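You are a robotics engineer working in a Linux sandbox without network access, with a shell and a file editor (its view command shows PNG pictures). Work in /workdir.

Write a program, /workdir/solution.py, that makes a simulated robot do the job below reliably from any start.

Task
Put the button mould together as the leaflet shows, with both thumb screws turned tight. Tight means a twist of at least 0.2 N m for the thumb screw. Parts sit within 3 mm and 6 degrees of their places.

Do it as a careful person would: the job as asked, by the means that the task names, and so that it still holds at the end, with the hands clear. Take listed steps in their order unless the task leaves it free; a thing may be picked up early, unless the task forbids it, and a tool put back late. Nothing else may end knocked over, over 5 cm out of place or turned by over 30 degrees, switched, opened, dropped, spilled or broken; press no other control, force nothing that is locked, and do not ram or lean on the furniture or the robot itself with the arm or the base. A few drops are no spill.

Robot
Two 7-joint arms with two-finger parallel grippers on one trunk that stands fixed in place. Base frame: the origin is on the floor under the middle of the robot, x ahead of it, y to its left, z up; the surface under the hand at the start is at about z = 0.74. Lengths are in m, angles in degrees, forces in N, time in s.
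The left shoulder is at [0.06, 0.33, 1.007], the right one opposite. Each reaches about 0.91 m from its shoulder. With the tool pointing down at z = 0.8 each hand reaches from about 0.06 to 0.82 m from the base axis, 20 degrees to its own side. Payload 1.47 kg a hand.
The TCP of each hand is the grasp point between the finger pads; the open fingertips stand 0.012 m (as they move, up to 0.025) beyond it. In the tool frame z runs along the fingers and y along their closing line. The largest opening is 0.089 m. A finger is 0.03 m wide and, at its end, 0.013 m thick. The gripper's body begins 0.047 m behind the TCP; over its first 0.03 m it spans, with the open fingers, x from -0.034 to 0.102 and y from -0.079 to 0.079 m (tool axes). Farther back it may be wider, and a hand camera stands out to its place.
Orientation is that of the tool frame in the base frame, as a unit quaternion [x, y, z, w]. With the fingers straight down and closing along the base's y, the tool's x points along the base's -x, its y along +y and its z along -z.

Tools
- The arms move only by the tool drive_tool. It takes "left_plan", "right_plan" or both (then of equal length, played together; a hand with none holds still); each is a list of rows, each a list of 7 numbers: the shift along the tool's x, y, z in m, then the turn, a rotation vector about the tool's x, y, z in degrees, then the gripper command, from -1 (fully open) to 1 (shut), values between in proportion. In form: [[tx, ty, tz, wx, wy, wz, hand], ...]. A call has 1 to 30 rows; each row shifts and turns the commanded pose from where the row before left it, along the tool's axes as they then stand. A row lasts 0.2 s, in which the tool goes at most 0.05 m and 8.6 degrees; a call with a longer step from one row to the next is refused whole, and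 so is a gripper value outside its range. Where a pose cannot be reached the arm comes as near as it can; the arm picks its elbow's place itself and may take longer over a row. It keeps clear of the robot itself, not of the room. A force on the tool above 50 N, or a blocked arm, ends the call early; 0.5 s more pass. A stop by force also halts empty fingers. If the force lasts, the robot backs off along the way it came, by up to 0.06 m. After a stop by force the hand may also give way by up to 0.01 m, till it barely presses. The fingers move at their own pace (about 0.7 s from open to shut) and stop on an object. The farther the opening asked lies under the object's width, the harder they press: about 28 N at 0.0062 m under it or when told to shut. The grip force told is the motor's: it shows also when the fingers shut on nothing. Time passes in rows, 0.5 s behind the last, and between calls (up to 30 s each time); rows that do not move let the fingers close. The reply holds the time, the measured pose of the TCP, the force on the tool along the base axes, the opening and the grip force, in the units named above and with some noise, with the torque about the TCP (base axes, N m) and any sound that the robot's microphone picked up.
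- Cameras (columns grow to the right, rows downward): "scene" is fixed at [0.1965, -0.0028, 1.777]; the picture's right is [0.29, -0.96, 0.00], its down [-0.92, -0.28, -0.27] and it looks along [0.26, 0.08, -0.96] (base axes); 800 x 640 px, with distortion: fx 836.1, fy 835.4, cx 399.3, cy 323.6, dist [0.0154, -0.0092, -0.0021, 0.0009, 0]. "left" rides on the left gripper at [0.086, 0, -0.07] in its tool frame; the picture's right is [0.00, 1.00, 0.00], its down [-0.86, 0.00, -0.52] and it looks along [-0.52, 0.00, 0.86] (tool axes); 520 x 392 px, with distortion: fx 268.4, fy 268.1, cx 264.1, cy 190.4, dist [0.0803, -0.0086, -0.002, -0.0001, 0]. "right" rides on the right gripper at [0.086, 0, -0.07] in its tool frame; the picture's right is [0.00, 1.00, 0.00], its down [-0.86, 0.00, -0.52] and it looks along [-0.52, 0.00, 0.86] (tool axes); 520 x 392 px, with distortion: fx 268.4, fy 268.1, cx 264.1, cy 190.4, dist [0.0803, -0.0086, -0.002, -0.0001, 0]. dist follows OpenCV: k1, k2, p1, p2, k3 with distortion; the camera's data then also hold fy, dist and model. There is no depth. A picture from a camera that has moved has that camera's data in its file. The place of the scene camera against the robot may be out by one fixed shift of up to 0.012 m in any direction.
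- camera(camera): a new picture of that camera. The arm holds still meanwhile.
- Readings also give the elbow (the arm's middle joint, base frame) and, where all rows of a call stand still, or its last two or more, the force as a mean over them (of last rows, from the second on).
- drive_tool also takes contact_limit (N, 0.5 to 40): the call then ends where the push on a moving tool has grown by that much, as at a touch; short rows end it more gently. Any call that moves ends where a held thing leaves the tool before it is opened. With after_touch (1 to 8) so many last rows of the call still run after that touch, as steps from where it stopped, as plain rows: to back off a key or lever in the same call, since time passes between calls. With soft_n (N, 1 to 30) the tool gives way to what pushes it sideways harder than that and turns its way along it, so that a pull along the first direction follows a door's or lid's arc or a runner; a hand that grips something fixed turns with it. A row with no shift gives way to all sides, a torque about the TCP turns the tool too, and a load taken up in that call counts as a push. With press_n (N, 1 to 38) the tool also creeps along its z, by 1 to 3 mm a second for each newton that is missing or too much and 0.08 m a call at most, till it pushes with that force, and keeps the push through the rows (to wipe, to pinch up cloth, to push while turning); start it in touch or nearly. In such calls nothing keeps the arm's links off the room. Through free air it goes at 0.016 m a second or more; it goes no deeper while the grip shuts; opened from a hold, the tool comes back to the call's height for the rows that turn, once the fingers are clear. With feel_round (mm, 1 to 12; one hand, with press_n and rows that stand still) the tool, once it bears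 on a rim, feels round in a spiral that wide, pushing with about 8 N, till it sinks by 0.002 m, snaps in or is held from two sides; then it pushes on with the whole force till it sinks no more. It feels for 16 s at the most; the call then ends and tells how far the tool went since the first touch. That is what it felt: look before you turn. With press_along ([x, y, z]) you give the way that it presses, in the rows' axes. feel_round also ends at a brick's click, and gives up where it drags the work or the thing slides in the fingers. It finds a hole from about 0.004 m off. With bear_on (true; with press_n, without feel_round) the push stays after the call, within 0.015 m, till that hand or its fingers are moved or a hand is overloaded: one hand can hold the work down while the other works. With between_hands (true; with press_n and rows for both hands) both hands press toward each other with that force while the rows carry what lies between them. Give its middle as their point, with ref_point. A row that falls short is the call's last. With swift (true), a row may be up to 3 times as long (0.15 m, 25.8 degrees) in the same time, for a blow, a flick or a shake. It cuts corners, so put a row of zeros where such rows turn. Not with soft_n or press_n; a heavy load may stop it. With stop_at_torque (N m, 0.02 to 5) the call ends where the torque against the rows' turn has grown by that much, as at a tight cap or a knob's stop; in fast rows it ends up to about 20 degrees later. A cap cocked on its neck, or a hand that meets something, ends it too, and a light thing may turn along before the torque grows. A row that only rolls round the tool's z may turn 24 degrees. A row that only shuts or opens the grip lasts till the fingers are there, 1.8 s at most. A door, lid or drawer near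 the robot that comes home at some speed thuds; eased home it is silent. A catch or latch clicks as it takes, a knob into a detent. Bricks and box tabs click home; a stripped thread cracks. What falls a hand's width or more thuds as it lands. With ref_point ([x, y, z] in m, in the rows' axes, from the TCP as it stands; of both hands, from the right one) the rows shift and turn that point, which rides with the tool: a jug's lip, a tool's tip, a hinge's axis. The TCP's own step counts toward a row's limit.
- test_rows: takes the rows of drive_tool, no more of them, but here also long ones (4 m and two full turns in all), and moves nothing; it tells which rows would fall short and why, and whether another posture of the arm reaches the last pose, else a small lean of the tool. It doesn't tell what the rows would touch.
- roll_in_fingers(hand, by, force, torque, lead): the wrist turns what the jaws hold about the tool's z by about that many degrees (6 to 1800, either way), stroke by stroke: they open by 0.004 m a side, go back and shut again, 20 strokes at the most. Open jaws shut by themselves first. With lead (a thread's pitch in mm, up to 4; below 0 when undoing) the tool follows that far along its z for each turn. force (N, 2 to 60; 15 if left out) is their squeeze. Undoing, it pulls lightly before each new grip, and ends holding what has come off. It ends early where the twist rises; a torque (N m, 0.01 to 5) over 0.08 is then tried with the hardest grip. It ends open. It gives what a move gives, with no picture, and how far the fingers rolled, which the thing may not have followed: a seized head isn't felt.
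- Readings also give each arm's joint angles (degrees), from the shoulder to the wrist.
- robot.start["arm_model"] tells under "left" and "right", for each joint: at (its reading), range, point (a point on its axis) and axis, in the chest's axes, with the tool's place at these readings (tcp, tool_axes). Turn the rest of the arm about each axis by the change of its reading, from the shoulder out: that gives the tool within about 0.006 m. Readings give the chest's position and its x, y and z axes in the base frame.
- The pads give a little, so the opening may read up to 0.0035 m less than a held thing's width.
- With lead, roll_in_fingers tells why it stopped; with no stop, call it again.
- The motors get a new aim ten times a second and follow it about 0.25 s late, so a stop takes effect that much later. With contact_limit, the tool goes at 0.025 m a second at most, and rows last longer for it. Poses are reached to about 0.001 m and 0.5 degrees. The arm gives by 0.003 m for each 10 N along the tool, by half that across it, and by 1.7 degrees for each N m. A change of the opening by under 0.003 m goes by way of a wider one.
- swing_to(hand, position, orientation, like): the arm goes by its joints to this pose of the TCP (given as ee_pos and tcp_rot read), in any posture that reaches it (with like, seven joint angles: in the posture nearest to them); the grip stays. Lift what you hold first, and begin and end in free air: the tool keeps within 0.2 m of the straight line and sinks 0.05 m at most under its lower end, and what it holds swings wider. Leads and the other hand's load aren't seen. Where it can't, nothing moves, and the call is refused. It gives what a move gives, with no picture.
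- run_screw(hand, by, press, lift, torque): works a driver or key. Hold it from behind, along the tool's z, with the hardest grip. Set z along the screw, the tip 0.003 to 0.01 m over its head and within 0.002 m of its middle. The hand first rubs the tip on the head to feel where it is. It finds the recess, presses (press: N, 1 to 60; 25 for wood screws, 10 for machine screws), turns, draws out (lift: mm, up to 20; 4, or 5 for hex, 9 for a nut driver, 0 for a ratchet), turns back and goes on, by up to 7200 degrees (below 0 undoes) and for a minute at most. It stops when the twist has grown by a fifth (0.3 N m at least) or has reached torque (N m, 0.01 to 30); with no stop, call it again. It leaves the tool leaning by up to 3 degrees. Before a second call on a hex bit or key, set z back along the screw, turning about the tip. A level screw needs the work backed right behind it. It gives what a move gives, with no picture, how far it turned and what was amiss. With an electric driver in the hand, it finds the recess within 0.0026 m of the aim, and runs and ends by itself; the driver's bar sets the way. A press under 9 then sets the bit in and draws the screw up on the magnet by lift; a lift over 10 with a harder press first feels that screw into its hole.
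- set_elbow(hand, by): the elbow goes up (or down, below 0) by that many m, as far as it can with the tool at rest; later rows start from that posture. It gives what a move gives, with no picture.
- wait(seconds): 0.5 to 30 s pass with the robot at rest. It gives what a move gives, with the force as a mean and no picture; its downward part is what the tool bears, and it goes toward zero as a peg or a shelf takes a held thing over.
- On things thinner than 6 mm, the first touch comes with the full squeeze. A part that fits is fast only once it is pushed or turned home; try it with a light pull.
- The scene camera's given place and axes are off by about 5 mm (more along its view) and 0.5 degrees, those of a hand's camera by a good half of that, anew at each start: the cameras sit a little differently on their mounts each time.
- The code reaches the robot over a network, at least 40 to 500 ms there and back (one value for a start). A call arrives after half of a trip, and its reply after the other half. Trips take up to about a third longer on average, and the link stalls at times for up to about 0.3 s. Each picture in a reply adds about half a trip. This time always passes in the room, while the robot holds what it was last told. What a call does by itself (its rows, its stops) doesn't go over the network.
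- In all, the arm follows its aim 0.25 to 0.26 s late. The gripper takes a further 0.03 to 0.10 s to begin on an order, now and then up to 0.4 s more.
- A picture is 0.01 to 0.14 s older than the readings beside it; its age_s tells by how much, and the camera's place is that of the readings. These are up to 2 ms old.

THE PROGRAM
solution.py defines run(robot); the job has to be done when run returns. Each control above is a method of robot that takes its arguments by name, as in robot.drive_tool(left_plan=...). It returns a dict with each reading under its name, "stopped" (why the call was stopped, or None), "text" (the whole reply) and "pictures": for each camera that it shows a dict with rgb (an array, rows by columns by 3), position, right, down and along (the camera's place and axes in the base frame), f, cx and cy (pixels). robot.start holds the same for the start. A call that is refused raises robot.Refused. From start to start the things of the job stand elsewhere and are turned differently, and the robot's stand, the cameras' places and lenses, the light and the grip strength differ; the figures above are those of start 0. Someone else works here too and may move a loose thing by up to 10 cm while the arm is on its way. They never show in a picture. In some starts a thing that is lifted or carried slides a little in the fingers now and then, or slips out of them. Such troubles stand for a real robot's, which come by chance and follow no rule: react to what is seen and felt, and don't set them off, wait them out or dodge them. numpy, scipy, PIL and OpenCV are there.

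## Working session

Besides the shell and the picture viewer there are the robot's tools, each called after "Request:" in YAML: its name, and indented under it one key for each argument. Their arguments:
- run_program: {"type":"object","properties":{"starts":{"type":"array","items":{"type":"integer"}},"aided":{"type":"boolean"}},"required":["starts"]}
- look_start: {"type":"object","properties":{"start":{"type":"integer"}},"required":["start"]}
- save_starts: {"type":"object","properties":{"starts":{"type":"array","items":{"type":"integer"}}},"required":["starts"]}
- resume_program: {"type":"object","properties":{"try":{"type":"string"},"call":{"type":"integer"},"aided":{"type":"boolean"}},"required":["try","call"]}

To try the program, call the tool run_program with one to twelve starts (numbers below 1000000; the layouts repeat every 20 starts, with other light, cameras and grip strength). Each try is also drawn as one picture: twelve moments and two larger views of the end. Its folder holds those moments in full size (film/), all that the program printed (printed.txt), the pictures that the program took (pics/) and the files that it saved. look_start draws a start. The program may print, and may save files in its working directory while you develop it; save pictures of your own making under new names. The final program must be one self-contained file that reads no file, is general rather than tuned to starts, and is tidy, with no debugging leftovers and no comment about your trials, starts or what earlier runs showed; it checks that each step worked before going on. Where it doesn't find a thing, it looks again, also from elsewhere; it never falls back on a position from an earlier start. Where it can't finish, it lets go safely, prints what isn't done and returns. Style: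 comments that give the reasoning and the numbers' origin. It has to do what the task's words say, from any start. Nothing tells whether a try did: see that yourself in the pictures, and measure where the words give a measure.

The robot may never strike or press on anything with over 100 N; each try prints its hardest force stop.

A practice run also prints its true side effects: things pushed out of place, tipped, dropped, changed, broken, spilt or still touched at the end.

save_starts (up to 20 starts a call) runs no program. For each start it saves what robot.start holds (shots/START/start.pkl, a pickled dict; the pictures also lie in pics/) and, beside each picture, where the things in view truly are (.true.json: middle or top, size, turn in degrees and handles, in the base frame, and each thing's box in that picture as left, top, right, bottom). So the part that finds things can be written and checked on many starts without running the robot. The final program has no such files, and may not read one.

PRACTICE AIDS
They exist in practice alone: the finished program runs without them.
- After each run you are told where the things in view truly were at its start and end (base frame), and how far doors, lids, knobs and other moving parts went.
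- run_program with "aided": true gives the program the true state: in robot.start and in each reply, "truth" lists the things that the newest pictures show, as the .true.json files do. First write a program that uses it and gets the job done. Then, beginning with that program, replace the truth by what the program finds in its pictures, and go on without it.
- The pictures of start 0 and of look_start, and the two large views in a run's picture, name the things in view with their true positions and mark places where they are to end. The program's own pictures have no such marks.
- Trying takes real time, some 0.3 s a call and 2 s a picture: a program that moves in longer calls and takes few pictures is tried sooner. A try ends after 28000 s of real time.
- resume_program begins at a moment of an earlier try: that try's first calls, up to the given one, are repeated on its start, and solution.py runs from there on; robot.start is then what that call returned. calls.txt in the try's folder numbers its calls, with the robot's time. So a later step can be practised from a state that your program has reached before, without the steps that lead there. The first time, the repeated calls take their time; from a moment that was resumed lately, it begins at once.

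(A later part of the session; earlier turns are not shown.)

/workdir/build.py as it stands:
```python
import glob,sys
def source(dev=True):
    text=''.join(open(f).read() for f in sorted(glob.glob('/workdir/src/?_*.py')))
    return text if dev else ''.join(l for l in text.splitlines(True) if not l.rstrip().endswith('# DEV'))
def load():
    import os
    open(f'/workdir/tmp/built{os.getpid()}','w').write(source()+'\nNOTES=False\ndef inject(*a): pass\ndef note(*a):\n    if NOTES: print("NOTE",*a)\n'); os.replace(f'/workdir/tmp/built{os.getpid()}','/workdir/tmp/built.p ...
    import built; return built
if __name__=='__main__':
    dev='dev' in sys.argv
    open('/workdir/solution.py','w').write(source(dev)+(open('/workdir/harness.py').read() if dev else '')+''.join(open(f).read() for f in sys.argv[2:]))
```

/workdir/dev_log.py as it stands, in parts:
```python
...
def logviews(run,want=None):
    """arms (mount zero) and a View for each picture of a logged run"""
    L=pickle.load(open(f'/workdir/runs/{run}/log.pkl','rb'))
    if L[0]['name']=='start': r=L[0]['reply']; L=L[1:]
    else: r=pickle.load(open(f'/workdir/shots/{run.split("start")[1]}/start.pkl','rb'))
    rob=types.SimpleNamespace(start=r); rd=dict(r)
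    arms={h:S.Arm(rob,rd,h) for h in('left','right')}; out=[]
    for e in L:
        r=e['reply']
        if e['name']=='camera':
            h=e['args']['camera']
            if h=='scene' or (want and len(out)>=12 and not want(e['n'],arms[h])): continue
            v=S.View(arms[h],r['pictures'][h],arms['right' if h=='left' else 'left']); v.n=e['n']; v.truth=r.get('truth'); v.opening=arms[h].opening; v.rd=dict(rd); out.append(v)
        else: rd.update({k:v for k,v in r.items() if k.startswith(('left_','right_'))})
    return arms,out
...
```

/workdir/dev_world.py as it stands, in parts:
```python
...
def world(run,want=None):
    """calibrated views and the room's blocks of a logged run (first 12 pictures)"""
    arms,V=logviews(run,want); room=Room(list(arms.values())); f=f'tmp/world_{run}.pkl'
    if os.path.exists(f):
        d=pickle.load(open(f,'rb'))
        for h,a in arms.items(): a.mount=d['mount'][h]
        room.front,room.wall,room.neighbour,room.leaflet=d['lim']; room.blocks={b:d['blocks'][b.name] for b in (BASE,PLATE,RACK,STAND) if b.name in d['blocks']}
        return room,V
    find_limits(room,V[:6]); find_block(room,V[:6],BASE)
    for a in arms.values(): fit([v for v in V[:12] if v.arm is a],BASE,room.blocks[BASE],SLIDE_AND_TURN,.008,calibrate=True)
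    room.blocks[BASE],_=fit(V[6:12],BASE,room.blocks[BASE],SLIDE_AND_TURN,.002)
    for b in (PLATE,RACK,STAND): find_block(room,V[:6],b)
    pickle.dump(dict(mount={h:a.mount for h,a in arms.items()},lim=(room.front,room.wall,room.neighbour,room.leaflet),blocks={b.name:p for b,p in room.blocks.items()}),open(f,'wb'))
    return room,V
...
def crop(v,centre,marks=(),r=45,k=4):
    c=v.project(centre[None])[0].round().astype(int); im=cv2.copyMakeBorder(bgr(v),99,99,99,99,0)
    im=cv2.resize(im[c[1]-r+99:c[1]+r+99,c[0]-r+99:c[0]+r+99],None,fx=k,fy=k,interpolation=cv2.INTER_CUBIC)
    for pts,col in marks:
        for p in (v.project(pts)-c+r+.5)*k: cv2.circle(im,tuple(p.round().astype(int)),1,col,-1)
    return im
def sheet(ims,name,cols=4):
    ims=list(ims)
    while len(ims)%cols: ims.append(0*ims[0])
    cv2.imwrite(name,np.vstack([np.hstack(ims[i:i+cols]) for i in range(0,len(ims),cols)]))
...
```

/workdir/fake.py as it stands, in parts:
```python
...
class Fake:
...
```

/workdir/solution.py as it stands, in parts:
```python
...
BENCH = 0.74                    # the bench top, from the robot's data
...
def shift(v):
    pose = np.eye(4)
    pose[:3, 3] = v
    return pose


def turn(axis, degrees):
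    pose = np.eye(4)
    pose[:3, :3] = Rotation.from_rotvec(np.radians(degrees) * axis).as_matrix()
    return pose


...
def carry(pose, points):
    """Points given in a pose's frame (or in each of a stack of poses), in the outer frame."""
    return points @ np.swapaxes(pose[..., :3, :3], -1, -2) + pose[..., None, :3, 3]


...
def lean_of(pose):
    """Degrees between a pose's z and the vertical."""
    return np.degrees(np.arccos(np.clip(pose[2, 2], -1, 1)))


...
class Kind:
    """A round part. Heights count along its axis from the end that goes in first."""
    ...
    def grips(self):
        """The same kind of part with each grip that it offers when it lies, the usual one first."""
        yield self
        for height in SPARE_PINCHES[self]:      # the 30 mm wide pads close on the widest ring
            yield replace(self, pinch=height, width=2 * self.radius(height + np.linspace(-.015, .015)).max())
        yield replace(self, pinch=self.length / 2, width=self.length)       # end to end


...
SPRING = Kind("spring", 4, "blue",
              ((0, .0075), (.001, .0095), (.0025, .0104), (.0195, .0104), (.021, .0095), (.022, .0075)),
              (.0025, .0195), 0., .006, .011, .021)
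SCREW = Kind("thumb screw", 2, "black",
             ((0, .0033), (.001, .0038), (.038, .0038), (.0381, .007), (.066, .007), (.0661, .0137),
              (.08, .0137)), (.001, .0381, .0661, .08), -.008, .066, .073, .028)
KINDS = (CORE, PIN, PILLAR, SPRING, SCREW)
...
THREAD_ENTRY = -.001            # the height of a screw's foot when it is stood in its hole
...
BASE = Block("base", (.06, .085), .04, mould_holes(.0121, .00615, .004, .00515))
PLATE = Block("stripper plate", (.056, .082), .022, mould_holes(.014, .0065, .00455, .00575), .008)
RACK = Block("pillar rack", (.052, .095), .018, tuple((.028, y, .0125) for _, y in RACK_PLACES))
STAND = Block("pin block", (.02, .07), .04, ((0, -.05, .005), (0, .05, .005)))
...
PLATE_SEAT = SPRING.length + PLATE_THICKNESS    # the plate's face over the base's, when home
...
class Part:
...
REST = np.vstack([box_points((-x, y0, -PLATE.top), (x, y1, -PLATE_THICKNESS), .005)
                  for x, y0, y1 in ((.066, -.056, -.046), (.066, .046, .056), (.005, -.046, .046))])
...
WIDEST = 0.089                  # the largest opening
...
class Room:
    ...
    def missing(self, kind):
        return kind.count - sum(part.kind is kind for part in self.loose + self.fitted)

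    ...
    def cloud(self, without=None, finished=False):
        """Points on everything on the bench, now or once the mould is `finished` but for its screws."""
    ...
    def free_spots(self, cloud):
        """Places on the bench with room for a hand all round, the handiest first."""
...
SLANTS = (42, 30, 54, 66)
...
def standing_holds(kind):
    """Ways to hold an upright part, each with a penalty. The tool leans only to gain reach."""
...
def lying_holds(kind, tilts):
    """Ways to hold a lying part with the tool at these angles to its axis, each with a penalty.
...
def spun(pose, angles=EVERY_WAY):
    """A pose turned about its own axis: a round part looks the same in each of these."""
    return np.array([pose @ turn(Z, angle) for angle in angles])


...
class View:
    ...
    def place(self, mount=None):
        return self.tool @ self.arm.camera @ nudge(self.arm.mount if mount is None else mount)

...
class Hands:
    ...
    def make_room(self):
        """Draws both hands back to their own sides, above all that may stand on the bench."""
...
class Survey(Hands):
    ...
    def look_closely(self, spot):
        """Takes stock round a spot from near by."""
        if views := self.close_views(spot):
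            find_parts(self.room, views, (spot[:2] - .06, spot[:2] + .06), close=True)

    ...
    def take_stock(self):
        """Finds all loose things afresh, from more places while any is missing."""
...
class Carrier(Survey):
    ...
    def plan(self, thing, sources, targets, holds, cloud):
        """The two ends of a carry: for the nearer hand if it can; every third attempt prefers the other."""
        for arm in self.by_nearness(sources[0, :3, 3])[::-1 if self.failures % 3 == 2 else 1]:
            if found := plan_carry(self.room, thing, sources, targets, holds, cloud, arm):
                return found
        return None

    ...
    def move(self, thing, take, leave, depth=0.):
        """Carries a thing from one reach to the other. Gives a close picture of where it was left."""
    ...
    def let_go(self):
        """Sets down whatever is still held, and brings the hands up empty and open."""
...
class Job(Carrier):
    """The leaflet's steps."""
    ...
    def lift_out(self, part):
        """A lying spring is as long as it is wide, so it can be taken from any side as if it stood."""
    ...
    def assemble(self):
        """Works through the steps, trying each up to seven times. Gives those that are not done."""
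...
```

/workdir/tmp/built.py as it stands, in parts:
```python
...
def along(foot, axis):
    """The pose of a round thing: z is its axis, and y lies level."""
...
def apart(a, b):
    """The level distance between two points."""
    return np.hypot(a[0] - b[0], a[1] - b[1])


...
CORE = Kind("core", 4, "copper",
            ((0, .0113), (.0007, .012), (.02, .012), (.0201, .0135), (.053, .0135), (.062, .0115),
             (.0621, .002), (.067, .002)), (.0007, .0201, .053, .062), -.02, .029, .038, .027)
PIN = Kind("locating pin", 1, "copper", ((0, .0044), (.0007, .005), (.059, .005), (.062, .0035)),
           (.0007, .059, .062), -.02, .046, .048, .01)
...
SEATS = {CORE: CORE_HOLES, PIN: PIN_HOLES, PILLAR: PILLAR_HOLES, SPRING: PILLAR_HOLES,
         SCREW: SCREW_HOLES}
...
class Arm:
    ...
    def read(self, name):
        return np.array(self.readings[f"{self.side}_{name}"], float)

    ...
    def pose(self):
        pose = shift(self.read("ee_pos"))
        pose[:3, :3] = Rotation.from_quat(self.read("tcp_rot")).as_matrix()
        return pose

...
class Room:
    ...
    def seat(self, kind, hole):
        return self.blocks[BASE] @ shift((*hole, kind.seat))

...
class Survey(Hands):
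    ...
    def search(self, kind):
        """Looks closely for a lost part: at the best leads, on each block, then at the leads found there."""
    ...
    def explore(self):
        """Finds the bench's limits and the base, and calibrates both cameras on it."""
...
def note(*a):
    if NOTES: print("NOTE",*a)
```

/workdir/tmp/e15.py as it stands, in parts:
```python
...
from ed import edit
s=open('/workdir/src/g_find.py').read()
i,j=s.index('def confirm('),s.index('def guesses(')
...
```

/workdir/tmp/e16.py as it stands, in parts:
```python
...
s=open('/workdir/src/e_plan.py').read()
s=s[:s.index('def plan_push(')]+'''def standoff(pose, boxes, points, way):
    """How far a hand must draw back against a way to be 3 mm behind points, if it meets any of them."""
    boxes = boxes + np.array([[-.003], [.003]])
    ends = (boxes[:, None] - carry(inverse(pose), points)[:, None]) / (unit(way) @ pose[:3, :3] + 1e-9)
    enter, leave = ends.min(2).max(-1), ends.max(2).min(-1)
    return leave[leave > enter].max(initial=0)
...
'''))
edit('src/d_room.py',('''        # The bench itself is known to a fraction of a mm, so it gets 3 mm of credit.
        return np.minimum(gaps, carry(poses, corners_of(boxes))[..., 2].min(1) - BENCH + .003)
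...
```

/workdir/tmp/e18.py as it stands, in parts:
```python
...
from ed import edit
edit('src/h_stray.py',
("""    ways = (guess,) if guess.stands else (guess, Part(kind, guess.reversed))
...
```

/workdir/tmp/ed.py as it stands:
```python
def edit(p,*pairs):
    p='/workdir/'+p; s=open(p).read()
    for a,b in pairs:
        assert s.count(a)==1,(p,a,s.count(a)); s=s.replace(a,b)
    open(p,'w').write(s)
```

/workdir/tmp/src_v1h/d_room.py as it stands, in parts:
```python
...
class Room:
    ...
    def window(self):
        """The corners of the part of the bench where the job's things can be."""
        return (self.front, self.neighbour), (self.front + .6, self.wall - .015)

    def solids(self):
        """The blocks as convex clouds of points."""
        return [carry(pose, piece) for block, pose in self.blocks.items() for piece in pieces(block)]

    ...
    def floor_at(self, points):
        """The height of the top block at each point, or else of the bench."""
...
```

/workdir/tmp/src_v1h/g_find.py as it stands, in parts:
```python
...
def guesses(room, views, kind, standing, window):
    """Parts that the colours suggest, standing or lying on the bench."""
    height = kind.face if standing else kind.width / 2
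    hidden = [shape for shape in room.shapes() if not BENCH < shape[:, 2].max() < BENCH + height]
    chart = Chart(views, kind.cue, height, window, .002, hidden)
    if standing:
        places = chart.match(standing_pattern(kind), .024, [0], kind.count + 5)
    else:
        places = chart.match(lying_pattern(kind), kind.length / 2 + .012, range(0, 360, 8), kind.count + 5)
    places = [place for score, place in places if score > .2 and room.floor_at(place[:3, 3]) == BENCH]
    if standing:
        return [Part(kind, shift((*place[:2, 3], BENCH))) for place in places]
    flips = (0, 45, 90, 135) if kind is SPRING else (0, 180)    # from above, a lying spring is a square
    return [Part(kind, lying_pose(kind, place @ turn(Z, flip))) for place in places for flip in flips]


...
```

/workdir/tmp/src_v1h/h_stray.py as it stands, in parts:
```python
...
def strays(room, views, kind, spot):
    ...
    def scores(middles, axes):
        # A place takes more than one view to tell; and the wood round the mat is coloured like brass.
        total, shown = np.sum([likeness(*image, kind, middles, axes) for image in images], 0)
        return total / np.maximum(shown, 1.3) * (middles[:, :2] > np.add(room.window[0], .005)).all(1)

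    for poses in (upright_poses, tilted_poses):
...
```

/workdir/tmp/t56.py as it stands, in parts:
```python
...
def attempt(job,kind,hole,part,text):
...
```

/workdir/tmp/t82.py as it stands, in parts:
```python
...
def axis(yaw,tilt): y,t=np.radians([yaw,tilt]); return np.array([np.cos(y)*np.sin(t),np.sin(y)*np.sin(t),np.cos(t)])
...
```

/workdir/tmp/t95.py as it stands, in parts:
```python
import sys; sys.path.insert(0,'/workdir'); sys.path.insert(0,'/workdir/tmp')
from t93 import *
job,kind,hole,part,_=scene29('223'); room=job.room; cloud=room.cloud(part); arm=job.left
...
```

```bash
cd /workdir && cat > tmp/t97.py <<'EOF'
import sys; sys.path.insert(0,'/workdir'); sys.path.insert(0,'/workdir/tmp')
from t93 import *
run='030_start227'; c=np.array((.336,-.042,.785)); kind=PIN
T=open(f'runs/{run}/trace.txt').read(); last=int(re.findall(r'#(\d+) camera',T)[-1])
if __name__=='__main__':
    import importlib
    room,V=world(run,lambda n,arm:n>last-40 and apart(arm.pose[:3,3],c)<.06 and arm.pose[2,3]<.92)
    V=V[12:]; print([v.n for v in V]); sheet([crop(v,c,r=80,k=2) for v in V[:3]],'tmp/m.png',3)
print(''.join(l[:130]+'\n' for l in T.split('TROUBLE')[-2].splitlines() if 'stray' in l or '  ->' in l)[:900])
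EOF
sed -i 's/^from t93 import \*/from dev_world import */' tmp/t97.py; (ulimit -v 3500000; OMP_NUM_THREADS=1 timeout 300 python3 tmp/t97.py)
```

```text
[]Traceback (most recent call last):
  File "/workdir/tmp/t97.py", line 8, in <module>
    V=V[12:]; print([v.n for v in V]); sheet([crop(v,c,r=80,k=2) for v in V[:3]],'tmp/m.png',3)
                                       ~~~~~^^^^^^^^^^^^^^^^^^^^^^^^^^^^^^^^^^^^^^^^^^^^^^^^^^^
  File "/workdir/dev_world.py", line 44, in sheet
    cv2.imwrite(name,np.vstack([np.hstack(ims[i:i+cols]) for i in range(0,len(ims),cols)]))
                     ~~~~~~~~~^^^^^^^^^^^^^^^^^^^^^^^^^^^^^^^^^^^^^^^^^^^^^^^^^^^^^^^^^^^^
    return _nx.concatenate(arrs, 0, dtype=dtype, casting=casting)
           ~~~~~~~~~~~~~~~^^^^^^^^^^^^^^^^^^^^^^^^^^^^^^^^^^^^^^^
ValueError: need at least one array to concatenate
```

View /workdir/tmp/m.png

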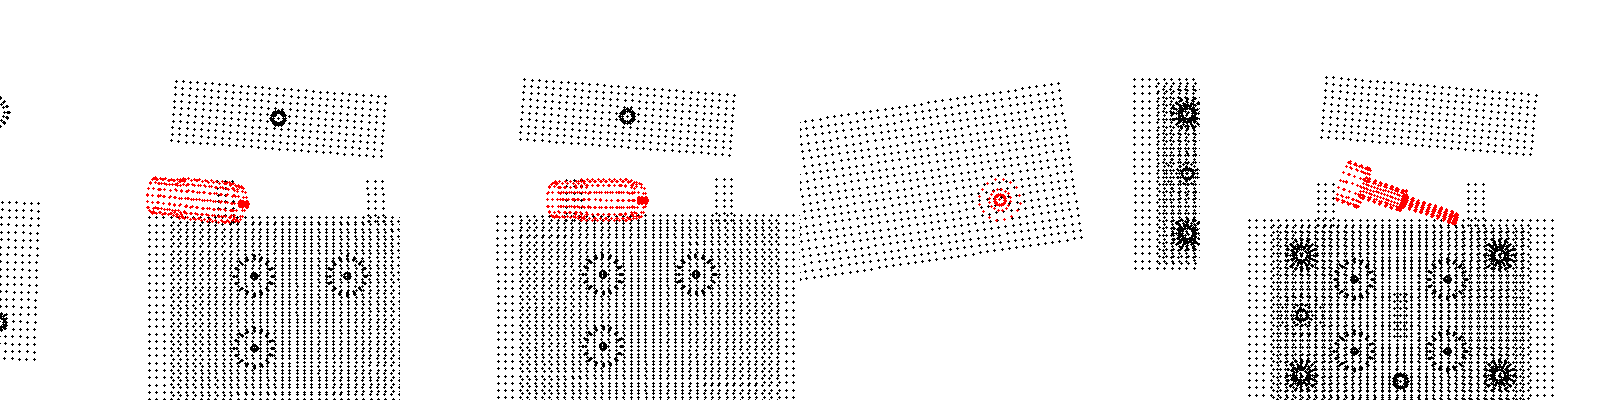

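```bash
cd /workdir && python3 - <<'EOF'
import re
T=open('runs/030_start227/trace.txt').read().split('TROUBLE')
for seg in (T[2],T[-2]):
    L=seg.splitlines(); out=[]
    for a,b in zip(L,L[1:]):
        if 'NOTE' in b and not b.startswith(('NOTE core','NOTE pillar','NOTE spring','NOTE thumb','NOTE seat')): out.append(b[5:150])
        elif 'camera' in b and '#' in a and 'camera' not in a:
            p=re.search(r'\[(.*?)\]',a)[1].split()
            if float(p[2])<1000: out.append('cam '+b.split()[0]+' '+' '.join(str(round(float(x))) for x in p))
    print(' | '.join(out)[:2200]); print()
EOF
```

```text
locating pin () [([520.0, 10.0], 0.24)] | locating pin (True,) [([617.0, -486.0], 0.28), ([592.0, -482.0], 0.21), ([579.0, -483.0], 0.15), ([496.0, -484.0], 0.16), ([464.0, -484.0], 0.19) | locating pin (False,) [([599.0, -520.0], 0.63), ([593.0, -520.0], 0.47), ([572.0, -520.0], 0.52), ([568.0, -520.0], 0.49), ([549.0, -520.0], 0.53 | cam #207 520 9 900 | cam #209 520 9 900 | cam #211 520 9 900 | locating pin () [([521.0, 11.0], 0.11)] | cam #215 598 -441 900 | cam #217 599 -441 900 | locating pin () [] | stray locating pin tilted_poses 0.75 [621.0, -510.0, 767.0] 36 |   -> (0.73, 139) | stray locating pin tilted_poses 0.66 [608.0, -510.0, 767.0] 35 |   -> (0.74, 119) | stray locating pin tilted_poses 0.64 [506.0, -512.0, 764.0] 45 |   -> (0.61, 137) | stray locating pin tilted_poses 0.64 [585.0, -510.0, 766.0] 37 |   -> (0.4, 140) | stray locating pin tilted_poses 0.64 [561.0, -511.0, 765.0] 39 |   -> (0.42, 143) | stock {'base': [390.0, -10.0], 'stripper plate': [508.0, -241.0], 'pillar rack': [382.0, 265.0], 'pin block': [521.0, 9.0]} [0, 0, 0, 0, 0] | 

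locating pin () [([520.0, 11.0], 0.25)] | locating pin (True,) [([607.0, -482.0], 0.24), ([504.0, -483.0], 0.19), ([384.0, -483.0], 0.2), ([460.0, -482.0], 0.22), ([480.0, -483.0], 0.22), | locating pin (False,) [([599.0, -519.0], 0.43), ([600.0, -519.0], 0.35), ([571.0, -519.0], 0.4), ([571.0, -519.0], 0.37), ([550.0, -519.0], 0.37) | cam #448 304 -439 900 | cam #450 304 -439 900 | locating pin () [] | stray locating pin tilted_poses 0.68 [287.0, -512.0, 764.0] 41 |   -> (0.5, 138) | stray locating pin tilted_poses 0.64 [378.0, -509.0, 767.0] 33 |   -> (0.23, 144) | stray locating pin tilted_poses 0.64 [302.0, -510.0, 766.0] 36 |   -> (0.53, 145) | stray locating pin tilted_poses 0.64 [410.0, -510.0, 766.0] 34 |   -> (0.29, 34) | stray locating pin tilted_poses 0.64 [365.0, -510.0, 766.0] 32 |   -> (0.28, 37) | stock {'base': [390.0, -10.0], 'stripper plate': [508.0, -240.0], 'pillar rack': [381.0, 266.0], 'pin block': [520.0, 10.0]} [0, 1, 0, 0, 0] | locating pin () [([522.0, 13.0], 0.36)] | locating pin (True,) [([265.0, -518.0], 0.11), ([574.0, -503.0], 0.11), ([559.0, -503.0], 0.12), ([594.0, -503.0], 0.17), ([532.0, -503.0], 0.23) | locating pin (False,) [([599.0, -523.0], 0.7), ([593.0, -521.0], 0.43), ([570.0, -521.0], 0.42), ([569.0, -521.0], 0.42), ([551.0, -521.0], 0.4), | cam #478 304 -440 899 | cam #480 304 -440 900 | locating pin () [] | stray locating pin tilted_poses 0.66 [289.0, -510.0, 767.0] 39 |   -> (0.49, 138) | stray locating pin tilted_poses 0.65 [423.0, -508.0, 763.0] 43 |   -> (0.39, 43) | stray locating pin tilted_poses 0.65 [309.0, -507.0, 768.0] 36 |   -> (0.72, 130) | stray locating pin tilted_poses 0.65 [411.0, -515.0, 755.0] 69 |   -> (0.43, 90) | stray locating pin tilted_poses 0.63 [327.0, -508.0, 768.0] 35 |   -> (0.36, 135) | cam #482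 600 -442 900 | cam #484 600 -443 960 | stock {'base': [390.0, -10.0], 'stripper plate': [507.0, -240.0], 'pillar rack': [381.0, 266.0], 'pin block': [520.0, 11.0]} [0, 0, 0, 0, 0] | 
```

```bash
cd /workdir && grep -h "NOTE limits" runs/030_start*/trace.txt runs/029_start22[245]/trace.txt | cut -c1-90; grep -h "NOTE base" runs/030_start*/trace.txt runs/029_start22[245]/trace.txt | cut -c1-50; cat > tmp/e22.py <<'EOF'
import sys; sys.path.insert(0,'/workdir/tmp')
from ed import edit
edit('src/d_room.py',
('''    def solids(self):
''','''    def on_mat(self, points):
        """Off the wood before the mat and the tape round the next workplace, which both look like brass."""
        return (points[..., :2] > (self.front + .005, self.neighbour + .04)).all(-1)

    def solids(self):
'''))
edit('src/h_stray.py',
("""        # A place takes more than one view to tell; and the wood round the mat is coloured like brass.
""",""),
("""        return total / np.maximum(shown, 1.3) * (middles[:, :2] > np.add(room.window[0], .005)).all(1)
""","""        return total / np.maximum(shown, 1.3) * room.on_mat(middles)    # one view cannot tell a place
"""))
edit('src/g_find.py',
("""    places = [place for score, place in places if score > .2 and room.floor_at(place[:3, 3]) == BENCH]
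""","""    places = [place for score, place in places
              if score > .2 and room.on_mat(place[:3, 3]) and room.floor_at(place[:3, 3]) == BENCH]
"""))
EOF
python3 tmp/e22.py
cat > tmp/mkresume.py <<'EOF'
"""A practice build that goes on from a logged moment: python3 tmp/mkresume.py run step_name [stop_after]"""
import sys,pickle,re,numpy as np,os; sys.path.insert(0,'/workdir')
from dev_world import *
run,step=sys.argv[1:3]
if not os.path.exists(f'tmp/world_{run}.pkl'): world(run,lambda n,a:False)
d=pickle.load(open(f'tmp/world_{run}.pkl','rb')); s=pickle.load(open(f'runs/{run}/log.pkl','rb'))[0]['reply']
def plain(x):
    if isinstance(x,dict): return {k:plain(v) for k,v in x.items() if k not in('rgb','truth','text')}
    if isinstance(x,(list,tuple)): return [plain(v) for v in x]
    return x.tolist() if hasattr(x,'tolist') else x
open('tmp/resume.py','w').write(f'''
FIRST={plain(dict(s))!r}
WORLD={plain(d)!r}
def _run(spy):
    now=spy.start; spy.start=FIRST; job=Job(spy); room=job.room
    job.left.readings.update({{k:v for k,v in now.items() if k.startswith(("left_","right_"))}})
    for arm in job.arms: arm.mount=np.array(WORLD["mount"][arm.side]); arm.resting=arm.joints; arm.aim=min(WIDEST,arm.opening+.001)
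    room.front,room.wall,room.neighbour,leaf=WORLD["lim"]; room.leaflet=np.array(leaf)
    room.blocks={{b:np.array(WORLD["blocks"][b.name]) for b in (BASE,PLATE,RACK,STAND)}}; room.rest=carry(room.blocks[PLATE],REST)
    steps=[*job.steps()]; k=[s[0] for s in steps].index({step!r})
    for name,f,a in steps[:k]:
        if f==job.fit_part: room.fitted.append(Part(a[0],room.blocks[BASE]@shift((*a[1],THREAD_ENTRY if a[0] is SCREW else a[0].seat))))
        if f==job.fit_plate: room.blocks[PLATE]=room.blocks[BASE]@shift(PLATE_SEAT*Z); room.plate_is_on=True
    job.let_go(); job.make_room(); job.take_stock()
    job.steps=lambda: steps[k:k+{int(sys.argv[3]) if len(sys.argv)>3 else 1}]
    print("left undone:",job.assemble())
''')
EOF
grep -A2 "TROUBLE test drop of the pin" runs/030_start227/trace.txt | cut -c1-70; (ulimit -v 3500000; OMP_NUM_THREADS=1 python3 tmp/mkresume.py 030_start227 "fitting locating pin 1") && python3 build.py dev tmp/resume.py && python3 -c "import ast;ast.parse(open('solution.py').read())"
```

```text
NOTE limits 0.30100000000000016 -0.5149999999999999 0.48100000000000087 [ 0.73 -0.  ] 0.87
NOTE limits 0.2500000000000001 -0.5149999999999999 0.484000000000001 [0.68 0.09] 0.8497022
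NOTE limits 0.2500000000000001 -0.5209999999999999 0.4930000000000009 [0.66 0.01] 0.861612
NOTE limits 0.2020000000000001 -0.5119999999999999 0.4750000000000011 [0.61 0.01] 0.840441
NOTE limits 0.2530000000000001 -0.5209999999999999 0.472000000000001 [ 0.66 -0.  ] 0.83389
NOTE limits 0.2530000000000001 -0.47299999999999986 0.5290000000000009 [0.67 0.1 ] 0.75824
NOTE limits 0.40000000000000024 -0.5209999999999999 0.484000000000001 [ 0.81 -0.1 ] 0.9176
NOTE limits 0.1990000000000001 -0.46099999999999985 0.5350000000000011 [0.62 0.05] 0.82049
NOTE base [440.26  -9.59 780.  ] 0.943233424159854
NOTE base [389.83  -9.81 780.  ] 0.996821071752951
NOTE base [389.83 -10.08 780.  ] 0.973206176203451
NOTE base [339.98  -9.96 780.  ] 0.997275204359673
NOTE base [389.97  -9.91 780.  ] 0.997275204359673
NOTE base [390.01  40.05 780.  ] 0.997275204359673
NOTE base [540.01 -10.32 780.  ] 0.979109900090826
NOTE base [339.98  40.1  780.  ] 0.997275204359673
NOTE TROUBLE test drop of the pin
  #190 drive_tool left t=409.2 [335.5 -16.4 948.1] F [-1.0, 0.5, 0.3] 
  #191 drive_tool right t=410.2 [ 329.  -418.  1080.4] F [0.3, -0.9, -
```

Request:
resume_program:
  try: "030_start227"
  call: 190
  aided: true

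```text
start 227: the program ran to its end; ended at 596 s after 74 calls; force stops 0; side effects: none; picture: runs/031_start227/film.png
truly, at the start (base frame, m): guide pillar middle [0.354, 0.337, 0.778], turned 90.0 degrees; copper core middle [0.29, 0.236, 0.773], turned 61.0 degrees; die spring middle [0.517, 0.321, 0.751], turned 47.0 degrees; guide pillar middle [0.353, 0.29, 0.778], turned 90.0 degrees; copper core middle [0.566, 0.304, 0.773], turned 117.0 degrees; die spring middle [0.36, 0.14, 0.751], turned 82.0 degrees; guide pillar middle [0.353, 0.243, 0.778], turned 90.0 degrees; copper core middle [0.474, 0.149, 0.773], turned -175.0 degrees; die spring middle [0.525, 0.151, 0.751], turned -175.0 degrees; guide pillar middle [0.352, 0.196, 0.778], turned 90.0 degrees; copper core middle [0.61, 0.105, 0.773], turned -137.0 degrees; die spring middle [0.557, 0.206, 0.751], turned -43.0 degrees; brass locating pin middle [0.52, 0.009, 0.771], turned 96.0 degrees; stripper plate middle [0.507, -0.241, 0.777], turned -71.0 degrees; thumb screw middle [0.488, 0.241, 0.75], turned 23.0 degrees; thumb screw middle [0.581, -0.057, 0.75], turned -7.0 degrees
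truly, at the end (base frame, m): guide pillar middle [0.354, 0.337, 0.778], turned 90.0 degrees; copper core middle [0.366, 0.021, 0.793], turned 61.0 degrees; die spring middle [0.517, 0.321, 0.751], turned 47.0 degrees; guide pillar middle [0.353, 0.29, 0.778], turned 90.0 degrees; copper core middle [0.366, -0.041, 0.793], turned 71.0 degrees; die spring middle [0.36, 0.14, 0.751], turned 82.0 degrees; guide pillar middle [0.353, 0.243, 0.778], turned 90.0 degrees; copper core middle [0.422, 0.04, 0.813], turned 162.0 degrees; die spring middle [0.525, 0.151, 0.751], turned -175.0 degrees; guide pillar middle [0.352, 0.196, 0.778], turned 90.0 degrees; copper core middle [0.414, -0.041, 0.793], turned -167.0 degrees; die spring middle [0.557, 0.206, 0.751], turned -43.0 degrees; brass locating pin middle [0.346, -0.01, 0.791], turned 38.0 degrees; stripper plate middle [0.507, -0.241, 0.777], turned -71.0 degrees; thumb screw middle [0.488, 0.241, 0.75], turned 23.0 degrees; thumb screw middle [0.581, -0.057, 0.75], turned -7.0 degrees
left undone: []
calls 74 sim 595.7 real 279 cpu 135
```

```bash
cd /workdir && d=$(ls -d runs/031*) && grep -E "NOTE (plan|push|TROUBLE|stray|  ->|check|seat)" $d/trace.txt | cut -c1-130 | tail -24; (ulimit -v 3500000; OMP_NUM_THREADS=1 python3 tmp/mkresume.py 029_start220 "fitting core 4") && python3 build.py dev tmp/resume.py
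```

```text
NOTE seat locating pin 3 [ 1.78  1.55 -0.39] 0.0 0.3
NOTE stray locating pin upright_poses 0.86 [356.0, -14.0, 811.0] 0
NOTE   -> (0.88, 0)
NOTE stray locating pin tilted_poses 0.88 [356.0, -15.0, 813.0] 2
NOTE   -> (0.91, 1)
NOTE stray locating pin tilted_poses 0.58 [361.0, -15.0, 810.0] 34
NOTE   -> (0.28, 35)
NOTE plan locating pin right [(1, 0.5, 32), (0, 1.3, 18)]
NOTE check locating pin [356.21 -15.04 780.78] [0.26 0.1  0.  ] 0.81
NOTE check locating pin [356.48 -14.95 780.78] [-0.44 -0.18  0.  ] 0.8
NOTE seat locating pin 1 [ 0.    0.   -0.53] 0.0 0.68
```

```bash
cd /workdir && cat > tmp/t98.py <<'EOF'
import sys; sys.path.insert(0,'/workdir'); sys.path.insert(0,'/workdir/tmp')
from t82 import *
import shutil
for yaw in (90,-90,59,-121):
    job=J(fake.Fake(B,7)); job.s=7; job.explore(); room=job.room
    room.loose=[p for p in room.loose if p.kind not in (CORE,PIN)]; room.fitted=[Part(CORE,room.seat(CORE,h)) for h in SEATS[CORE]]
    a=axis(yaw,90); part=Part(PIN,along(np.array((.336,-.042,.785))-PIN.length/2*a,a)); room.loose.append(part); room.missing=lambda k:0
    attempt(job,PIN,SEATS[PIN][0],part,f'pin {yaw}')
EOF
OMP_NUM_THREADS=1 timeout 400 python3 tmp/t98.py 2>&1 | cut -c1-200
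```

```text
pin 90 pin10R0/0:4* pin10R36/54:5 ['ok'] 22
pin -90 pin10R0/0:3* pin10R36/54:5 ['ok'] 22
pin 59 pin10R0/0:3* pin10R36/54:5 ['ok'] 21
pin -121 pin10L48/42:4 ['ok'] 2
```

Request:
resume_program:
  try: "029_start220"
  call: 138
  aided: true

```text
start 220: the program ran to its end; ended at 374 s after 37 calls; force stops 0; side effects: none; picture: runs/032_start220/film.png
truly, at the start (base frame, m): guide pillar middle [0.437, 0.333, 0.778], turned 88.0 degrees; copper core middle [0.345, 0.411, 0.773], turned 32.0 degrees; die spring middle [0.567, 0.367, 0.751], turned -17.0 degrees; guide pillar middle [0.436, 0.286, 0.778], turned 88.0 degrees; copper core middle [0.476, 0.418, 0.773], turned 136.0 degrees; die spring middle [0.341, 0.059, 0.751], turned -76.0 degrees; guide pillar middle [0.434, 0.239, 0.778], turned 88.0 degrees; copper core middle [0.565, 0.304, 0.773], turned 81.0 degrees; die spring middle [0.573, 0.195, 0.751], turned -153.0 degrees; guide pillar middle [0.433, 0.192, 0.778], turned 88.0 degrees; copper core middle [0.54, 0.133, 0.773], turned 44.0 degrees; die spring middle [0.328, 0.281, 0.751], turned 146.0 degrees; brass locating pin middle [0.569, 0.005, 0.771], turned 85.0 degrees; stripper plate middle [0.432, -0.311, 0.777], turned -118.0 degrees; thumb screw middle [0.353, 0.189, 0.75], turned -53.0 degrees; thumb screw middle [0.605, -0.181, 0.75], turned 10.0 degrees
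truly, at the end (base frame, m): copper core middle [0.416, 0.021, 0.793], turned -43.0 degrees; die spring middle [0.567, 0.367, 0.751], turned -17.0 degrees; copper core middle [0.464, -0.041, 0.793], turned 79.0 degrees; die spring middle [0.341, 0.059, 0.751], turned -76.0 degrees; copper core middle [0.464, 0.021, 0.793], turned 51.0 degrees; die spring middle [0.573, 0.195, 0.751], turned -153.0 degrees; copper core middle [0.416, -0.041, 0.793], turned -18.0 degrees; die spring middle [0.328, 0.281, 0.751], turned 146.0 degrees; brass locating pin middle [0.569, 0.005, 0.771], turned 85.0 degrees; stripper plate middle [0.432, -0.311, 0.777], turned -118.0 degrees; thumb screw middle [0.353, 0.189, 0.75], turned -53.0 degrees; thumb screw middle [0.605, -0.181, 0.75], turned 10.0 degrees; mould block middle [0.451, -0.01, 0.76], turned -90.0 degrees; parts block middle [0.569, 0.005, 0.76], turned -95.0 degrees; plate rest middle [0.432, -0.311, 0.747], turned -118.0 degrees; parts block middle [0.463, 0.262, 0.749], turned -92.0 degrees
left undone: []
calls 37 sim 374.3 real 148 cpu 59
```

```bash
cd /workdir && d=$(ls -d runs/032*) && grep -E "NOTE (plan|push|TROUBLE|stray|  ->|check|seat)" $d/trace.txt | cut -c1-130 | uniq | tail -24; cp tmp/solution_v2.py solution.py
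```

```text
NOTE plan core left [(0, 0.3, 49), (0, 0.1, 35)]
NOTE check core [528.44  91.86 740.  ] [-0.12  0.72  0.  ] 0.84
NOTE check core [528.33  92.58 740.  ] [-0.44  0.8   0.  ] 0.97
NOTE seat core 1 [0.   0.   0.78] 0.0 0.76
```

```bash
cd /workdir && cat > tmp/inject6.py <<'EOF'

# ---- sets up awkward poses with the arm, then lets the program's own recovery deal with them
def _run(spy):
    job = Job(spy); room = job.room
    job.explore(); job.take_stock()
    def put(part, grip, sources, targets, holds):
        found = job.plan(grip, sources, np.array(targets), [*holds], room.cloud(part))
        if found: job.move(grip, *found); room.loose.remove(part); job.let_go()
        return found
    def show(kind, spot):
        job.look_closely(spot)
        parts = [p for p in room.loose if p.kind is kind and apart(p.middle, spot) < .06]
        print(kind.name, [(np.round(p.middle * 1000).tolist(), round(lean_of(p.pose))) for p in parts])
        return parts[0]
    def core():
        part = min((p for p in room.loose if p.kind is CORE), key=lambda p: apart(p.middle, (.45, .15)))
        foot = room.blocks[RACK] @ shift((.052 + .042, 0, -.018 + .012))
        assert put(part, CORE, spun(part.pose), [foot @ turn(Y, -55) @ turn(Z, f) for f in (0, 180)], standing_holds(CORE))
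        part = show(CORE, (foot @ shift(-.03 * X))[:3, 3]); usual = Kind.grips
        Kind.grips = lambda k: [*usual(k)][-1:]
        plan_part = job.plan_part
        job.plan_part = lambda p, t, c, tilts=SLANTS: None if p.kind.width != .067 and tilts is SLANTS and abs(t[2, 3] - BENCH) < .001 else plan_part(p, t, c, tilts)
        print('lift_out', job.lift_out(part), job.taken_at); Kind.grips = usual; job.plan_part = plan_part
    def spring():
        part = min((p for p in room.loose if p.kind is SPRING), key=lambda p: apart(p.middle, (.45, .3)))
        spot = room.free_spots(room.cloud())[0]
        assert put(part, SPRING, spun(part.pose), [shift(spot + .012 * Z) @ turn(Z, y) @ turn(Y, 60) @ turn(Z, f) for y in (0, 90, 180) for f in (0, 180)], standing_holds(SPRING))
        print('lift_out', job.lift_out(show(SPRING, spot)))
    def screw():
        grip = [*SCREW.grips()][2]
        for part, spot in product([p for p in room.loose if p.kind is SCREW], room.free_spots(room.cloud())[:2]):
            if put(part, grip, part.pose[None], [shift(spot + .0055 * Z) @ turn(Z, y) @ turn(Y, 162) @ shift(-.08 * Z) @ turn(Z, f) for y in range(0, 360, 45) for f in (0, 180)], lying_holds(grip, (111,))):
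                print('screw put at', spot); return
        print('no way to stand the screw on its head')
    for f in (core, spring, screw):
        try: f()
        except Exception: traceback.print_exc(file=sys.stdout, limit=-2)
        job.let_go(); job.taken_at = (); job.take_stock()
        print('stock', [(p.kind.name[:3], np.round(p.middle * 1000).tolist(), round(lean_of(p.pose))) for p in room.loose if not p.stands], [room.missing(k) for k in KINDS])
    steps = [s for s in job.steps() if 'fitting core' in s[0] or 'fitting thumb' in s[0]]
    job.steps = lambda: steps
    print('left undone:', job.assemble())
EOF
python3 build.py dev tmp/inject6.py && python3 -c "import ast;ast.parse(open('solution.py').read())"
```

```text
(no output)
```

Request:
run_program:
  starts: [241,261]
  aided: true

```text
start 241: the program ran to its end; ended at 2672 s after 993 calls; force stops 0; side effects: none; picture: runs/033_start241/film.png
truly, at the start (base frame, m): guide pillar middle [0.541, 0.341, 0.778], turned 87.0 degrees; copper core middle [0.464, 0.185, 0.773], turned 124.0 degrees; die spring middle [0.466, 0.357, 0.751], turned 153.0 degrees; guide pillar middle [0.538, 0.294, 0.778], turned 87.0 degrees; copper core middle [0.446, 0.087, 0.773], turned 91.0 degrees; die spring middle [0.656, 0.204, 0.751], turned 144.0 degrees; guide pillar middle [0.535, 0.248, 0.778], turned 87.0 degrees; copper core middle [0.664, 0.123, 0.773], turned -140.0 degrees; die spring middle [0.445, 0.252, 0.751], turned -113.0 degrees; guide pillar middle [0.533, 0.201, 0.778], turned 87.0 degrees; copper core middle [0.6, -0.154, 0.773], turned 32.0 degrees; die spring middle [0.807, 0.398, 0.751], turned 117.0 degrees; brass locating pin middle [0.679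, -0.076, 0.771], turned 92.0 degrees; stripper plate middle [0.515, -0.295, 0.777], turned -62.0 degrees; thumb screw middle [0.674, -0.22, 0.75], turned 4.0 degrees; thumb screw middle [0.428, 0.008, 0.75], turned -26.0 degrees
truly, at the end (base frame, m): guide pillar middle [0.541, 0.341, 0.778], turned 87.0 degrees; copper core middle [0.564, 0.021, 0.793], turned 10.0 degrees; die spring middle [0.466, 0.357, 0.751], turned 153.0 degrees; guide pillar middle [0.538, 0.294, 0.778], turned 87.0 degrees; copper core middle [0.516, 0.021, 0.793], turned 91.0 degrees; die spring middle [0.656, 0.204, 0.751], turned 144.0 degrees; guide pillar middle [0.535, 0.248, 0.778], turned 87.0 degrees; copper core middle [0.516, -0.041, 0.793], turned -154.0 degrees; die spring middle [0.417, 0.32, 0.751], turned -129.0 degrees; guide pillar middle [0.533, 0.201, 0.778], turned 87.0 degrees; copper core middle [0.564, -0.041, 0.793], turned 63.0 degrees; die spring middle [0.807, 0.398, 0.751], turned 117.0 degrees; brass locating pin middle [0.679, -0.076, 0.771], turned 92.0 degrees; stripper plate middle [0.515, -0.295, 0.777], turned -62.0 degrees; thumb screw middle [0.662, -0.45, 0.78], turned 159.0 degrees; thumb screw middle [0.54, 0.056, 0.819], turned -1.0 degrees
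core [([630.0, 266.0, 766.0], 62)]
lift_out False (array([0.47, 0.18, 0.8 ]),)
stock [('thu', [674.0, -219.0, 750.0], 81), ('thu', [428.0, 9.0, 750.0], 81), ('cor', [630.0, 265.0, 766.0], 62)] [0, 0, 0, 0, 0]
Traceback (most recent call last):
  File "solution.py", line 1724, in approach
    pose = pose if known else self.check(arm, thing, pose, .003)
                              ~~~~~~~~~~^^^^^^^^^^^^^^^^^^^^^^^^
  File "solution.py", line 1709, in check
    raise Trouble(f"the {thing.name} is not seen where it was")
<run_path>.Trouble: the spring is not seen where it was
stock [('thu', [674.0, -219.0, 750.0], 81), ('thu', [428.0, 9.0, 750.0], 81), ('cor', [630.0, 265.0, 766.0], 61)] [0, 0, 0, 0, 0]
screw put at [ 0.66 -0.4   0.74]
stock [('thu', [428.0, 8.0, 750.0], 81), ('cor', [630.0, 265.0, 766.0], 61)] [0, 0, 0, 0, 1]
While fitting core 2: a swing of the right arm was stopped: stopped (right hand): the held thing left the tool; the commanded pose is now the measured one.
While fitting thumb screw 2: no thumb screw was found.
While fitting thumb screw 2: no thumb screw was found.
While fitting thumb screw 2: no thumb screw was found.
While fitting thumb screw 2: no thumb screw was found.
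While fitting thumb screw 2: no thumb screw was found.
While fitting thumb screw 2: no thumb screw was found.
While fitting thumb screw 2: no thumb screw was found.
left undone: ['fitting thumb screw 2']
calls 993 sim 2671.5 real 4086 cpu 2117

start 261: the program ran to its end; ended at 1158 s after 464 calls; force stops 0; side effects: none; picture: runs/033_start261/film.png
truly, at the start (base frame, m): guide pillar middle [0.541, 0.341, 0.778], turned 87.0 degrees; copper core middle [0.464, 0.185, 0.773], turned 124.0 degrees; die spring middle [0.466, 0.357, 0.751], turned 153.0 degrees; guide pillar middle [0.538, 0.294, 0.778], turned 87.0 degrees; copper core middle [0.446, 0.087, 0.773], turned 91.0 degrees; die spring middle [0.656, 0.204, 0.751], turned 144.0 degrees; guide pillar middle [0.535, 0.248, 0.778], turned 87.0 degrees; copper core middle [0.664, 0.123, 0.773], turned -140.0 degrees; die spring middle [0.445, 0.252, 0.751], turned -113.0 degrees; guide pillar middle [0.533, 0.201, 0.778], turned 87.0 degrees; copper core middle [0.6, -0.154, 0.773], turned 32.0 degrees; die spring middle [0.807, 0.398, 0.751], turned 117.0 degrees; brass locating pin middle [0.679, -0.076, 0.771], turned 92.0 degrees; stripper plate middle [0.515, -0.295, 0.777], turned -62.0 degrees; thumb screw middle [0.674, -0.22, 0.75], turned 4.0 degrees; thumb screw middle [0.428, 0.008, 0.75], turned -26.0 degrees
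truly, at the end (base frame, m): guide pillar middle [0.541, 0.341, 0.778], turned 87.0 degrees; copper core middle [0.564, 0.021, 0.793], turned -154.0 degrees; die spring middle [0.466, 0.357, 0.751], turned 153.0 degrees; guide pillar middle [0.538, 0.294, 0.778], turned 87.0 degrees; copper core middle [0.516, 0.021, 0.793], turned 91.0 degrees; die spring middle [0.656, 0.204, 0.751], turned 144.0 degrees; guide pillar middle [0.535, 0.248, 0.778], turned 87.0 degrees; copper core middle [0.516, -0.04, 0.793], turned -155.0 degrees; die spring middle [0.704, 0.343, 0.75], turned 60.0 degrees; guide pillar middle [0.533, 0.201, 0.778], turned 87.0 degrees; copper core middle [0.564, -0.041, 0.793], turned 47.0 degrees; die spring middle [0.807, 0.398, 0.751], turned 117.0 degrees; brass locating pin middle [0.679, -0.076, 0.771], turned 92.0 degrees; stripper plate middle [0.515, -0.295, 0.777], turned -62.0 degrees; thumb screw middle [0.54, -0.076, 0.819], turned -119.0 degrees; thumb screw middle [0.54, 0.056, 0.819], turned -3.0 degrees
core [([630.0, 263.0, 765.0], 60)]
lift_out False (array([0.47, 0.18, 0.8 ]),)
stock [('thu', [673.0, -219.0, 750.0], 81), ('thu', [429.0, 8.0, 750.0], 81), ('cor', [630.0, 263.0, 766.0], 61)] [0, 0, 0, 0, 0]
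spring [([687.0, 339.0, 750.0], 90)]
lift_out True
stock [('thu', [673.0, -219.0, 750.0], 81), ('thu', [429.0, 9.0, 750.0], 81), ('cor', [629.0, 263.0, 765.0], 60), ('spr', [703.0, 342.0, 750.0], 90)] [0, 0, 0, 0, 0]
screw put at [ 0.66 -0.4   0.74]
stock [('thu', [660.0, -404.0, 750.0], 81), ('thu', [428.0, 8.0, 750.0], 81), ('cor', [629.0, 263.0, 766.0], 61), ('spr', [704.0, 343.0, 750.0], 90)] [0, 0, 0, 0, 0]
While fitting core 1: the core stopped 17 mm short of its seat.
left undone: []
calls 464 sim 1158.1 real 2201 cpu 1072
```

```bash
cd /workdir && cp tmp/solution_v2.py solution.py
```

```text
(no output)
```

```bash
cd /workdir && rm -rf tmp/src_v1i && cp -r src tmp/src_v1i && python3 build.py && awk 'length>110{print NR": "length}' solution.py; grep -c "note(\|inject\|DEV\|truth\|open(" solution.py; diff tmp/solution_v2.py solution.py | grep '^>' | cut -c1-118; python3 - <<'EOF'
import ast,re,collections
s=open('/workdir/solution.py').read(); t=ast.parse(s)
names=[n.name for n in ast.walk(t) if isinstance(n,(ast.FunctionDef,ast.ClassDef))]
for n in t.body:
    if isinstance(n,ast.Assign): names+=[m.id for x in n.targets for m in ast.walk(x) if isinstance(m,ast.Name)]
    if isinstance(n,(ast.Import,ast.ImportFrom)): names+=[(a.asname or a.name) for a in n.names]
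print('used once:',[n for n in names if len(re.findall(r'\b'+n+r'\b',s))<2])
EOF
cp solution.py tmp/solution_v3.py; wc -l solution.py
```

```text
0
>     def on_mat(self, points):
>         """Off the wood before the mat and the tape round the next workplace, which both look like brass."""
>         return (points[..., :2] > (self.front + .005, self.neighbour + .04)).all(-1)
> 
> def spun(pose):
>     """The poses that come to the same for a grip: a round part on end offers every side."""
>     return np.array([pose @ turn(Z, angle) for angle in range(0, 360, 15 if abs(pose[2, 2]) > .9 else 360)])
>         # Half the longest part and half a finger make 6 cm; from farther back, the camera would push.
>         if not 0 < back < .06 or any(room.hand_gap(low[None], boxes, cloud) < .0015 for low in lows):
>     places = [place for score, place in places
>               if score > .2 and room.on_mat(place[:3, 3]) and room.floor_at(place[:3, 3]) == BENCH]
>     # Only a screw can stand on its head.
>     ways = (guess,) if guess.stands and kind is not SCREW else (guess, Part(kind, guess.reversed))
>         return total / np.maximum(shown, 1.3) * room.on_mat(middles)    # one view cannot tell a place
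>     def plan_part(self, part, target, cloud, tilts=SLANTS):
>         holds = standing_holds(part.kind) if part.stands else lying_holds(part.kind, tilts)
>         return self.plan(part.kind, spun(part.pose), spun(target), [*holds], cloud)
>     def approach(self, thing, reach, known):
>         """Brings the open fingers round a thing, and gives its pose.
>         It looks twice on the way, unless the pose is `known` better than one picture tells it.
>         pose = pose if known else self.check(arm, thing, pose, .004)
>         pose = pose if known else self.check(arm, thing, pose, .003)
>     def move(self, thing, take, leave, depth=0., known=False):
>         pose = self.approach(thing, take, known)
>             if found := self.plan_part(part, shift(early * Z) @ seat, cloud):
>     def move_aside(self, part, seat, later, known=False):
>         kind, cloud, top = part.kind, self.room.cloud(part), shift(part.kind.length * Z)
>         # One that stood on its head is let go 35 degrees short of lying; the hand cannot lean further.
>         short = top @ turn(Y, 35 * (lean_of(part.pose) > 155)) @ inverse(top)
>             if not self.plan_part(taken, part.pose, cloud, tilts):
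>                 found = self.plan_part(taken, moved.pose @ short, cloud, tilts)
>                     view = self.move(grip, *found, known=known)
>         """Moves aside a fallen part as if it were posed more handily.
> 
>         A spring is as long as it is wide, so it can be taken from any side as if it stood. Another
>         part that leans by up to 30 degrees can be taken with a level hand, as if it lay flat.
>         """
>         kind, fallen, (x, y, z) = part.kind, part.pose, part.pose[:3, 2]
>         if part.stands or kind is not SPRING and not .2 < abs(z) < .5:
>         place = shift((*part.middle[:2], BENCH)) @ turn(Z, np.degrees(np.arctan2(y, x)))
>         under = carry(part.pose, skin(kind))[:, 2].min() - BENCH
>         part.pose = shift(under * Z) @ (place if kind is SPRING else lying_pose(kind, place))
>         moved = self.move_aside(part, self.room.seat(kind, SEATS[kind][0]), self.room.cloud(part), known=True)
>         part.pose = fallen
>         self.approach(SCREW, reach, known=True)
used once: []
2045 solution.py
```

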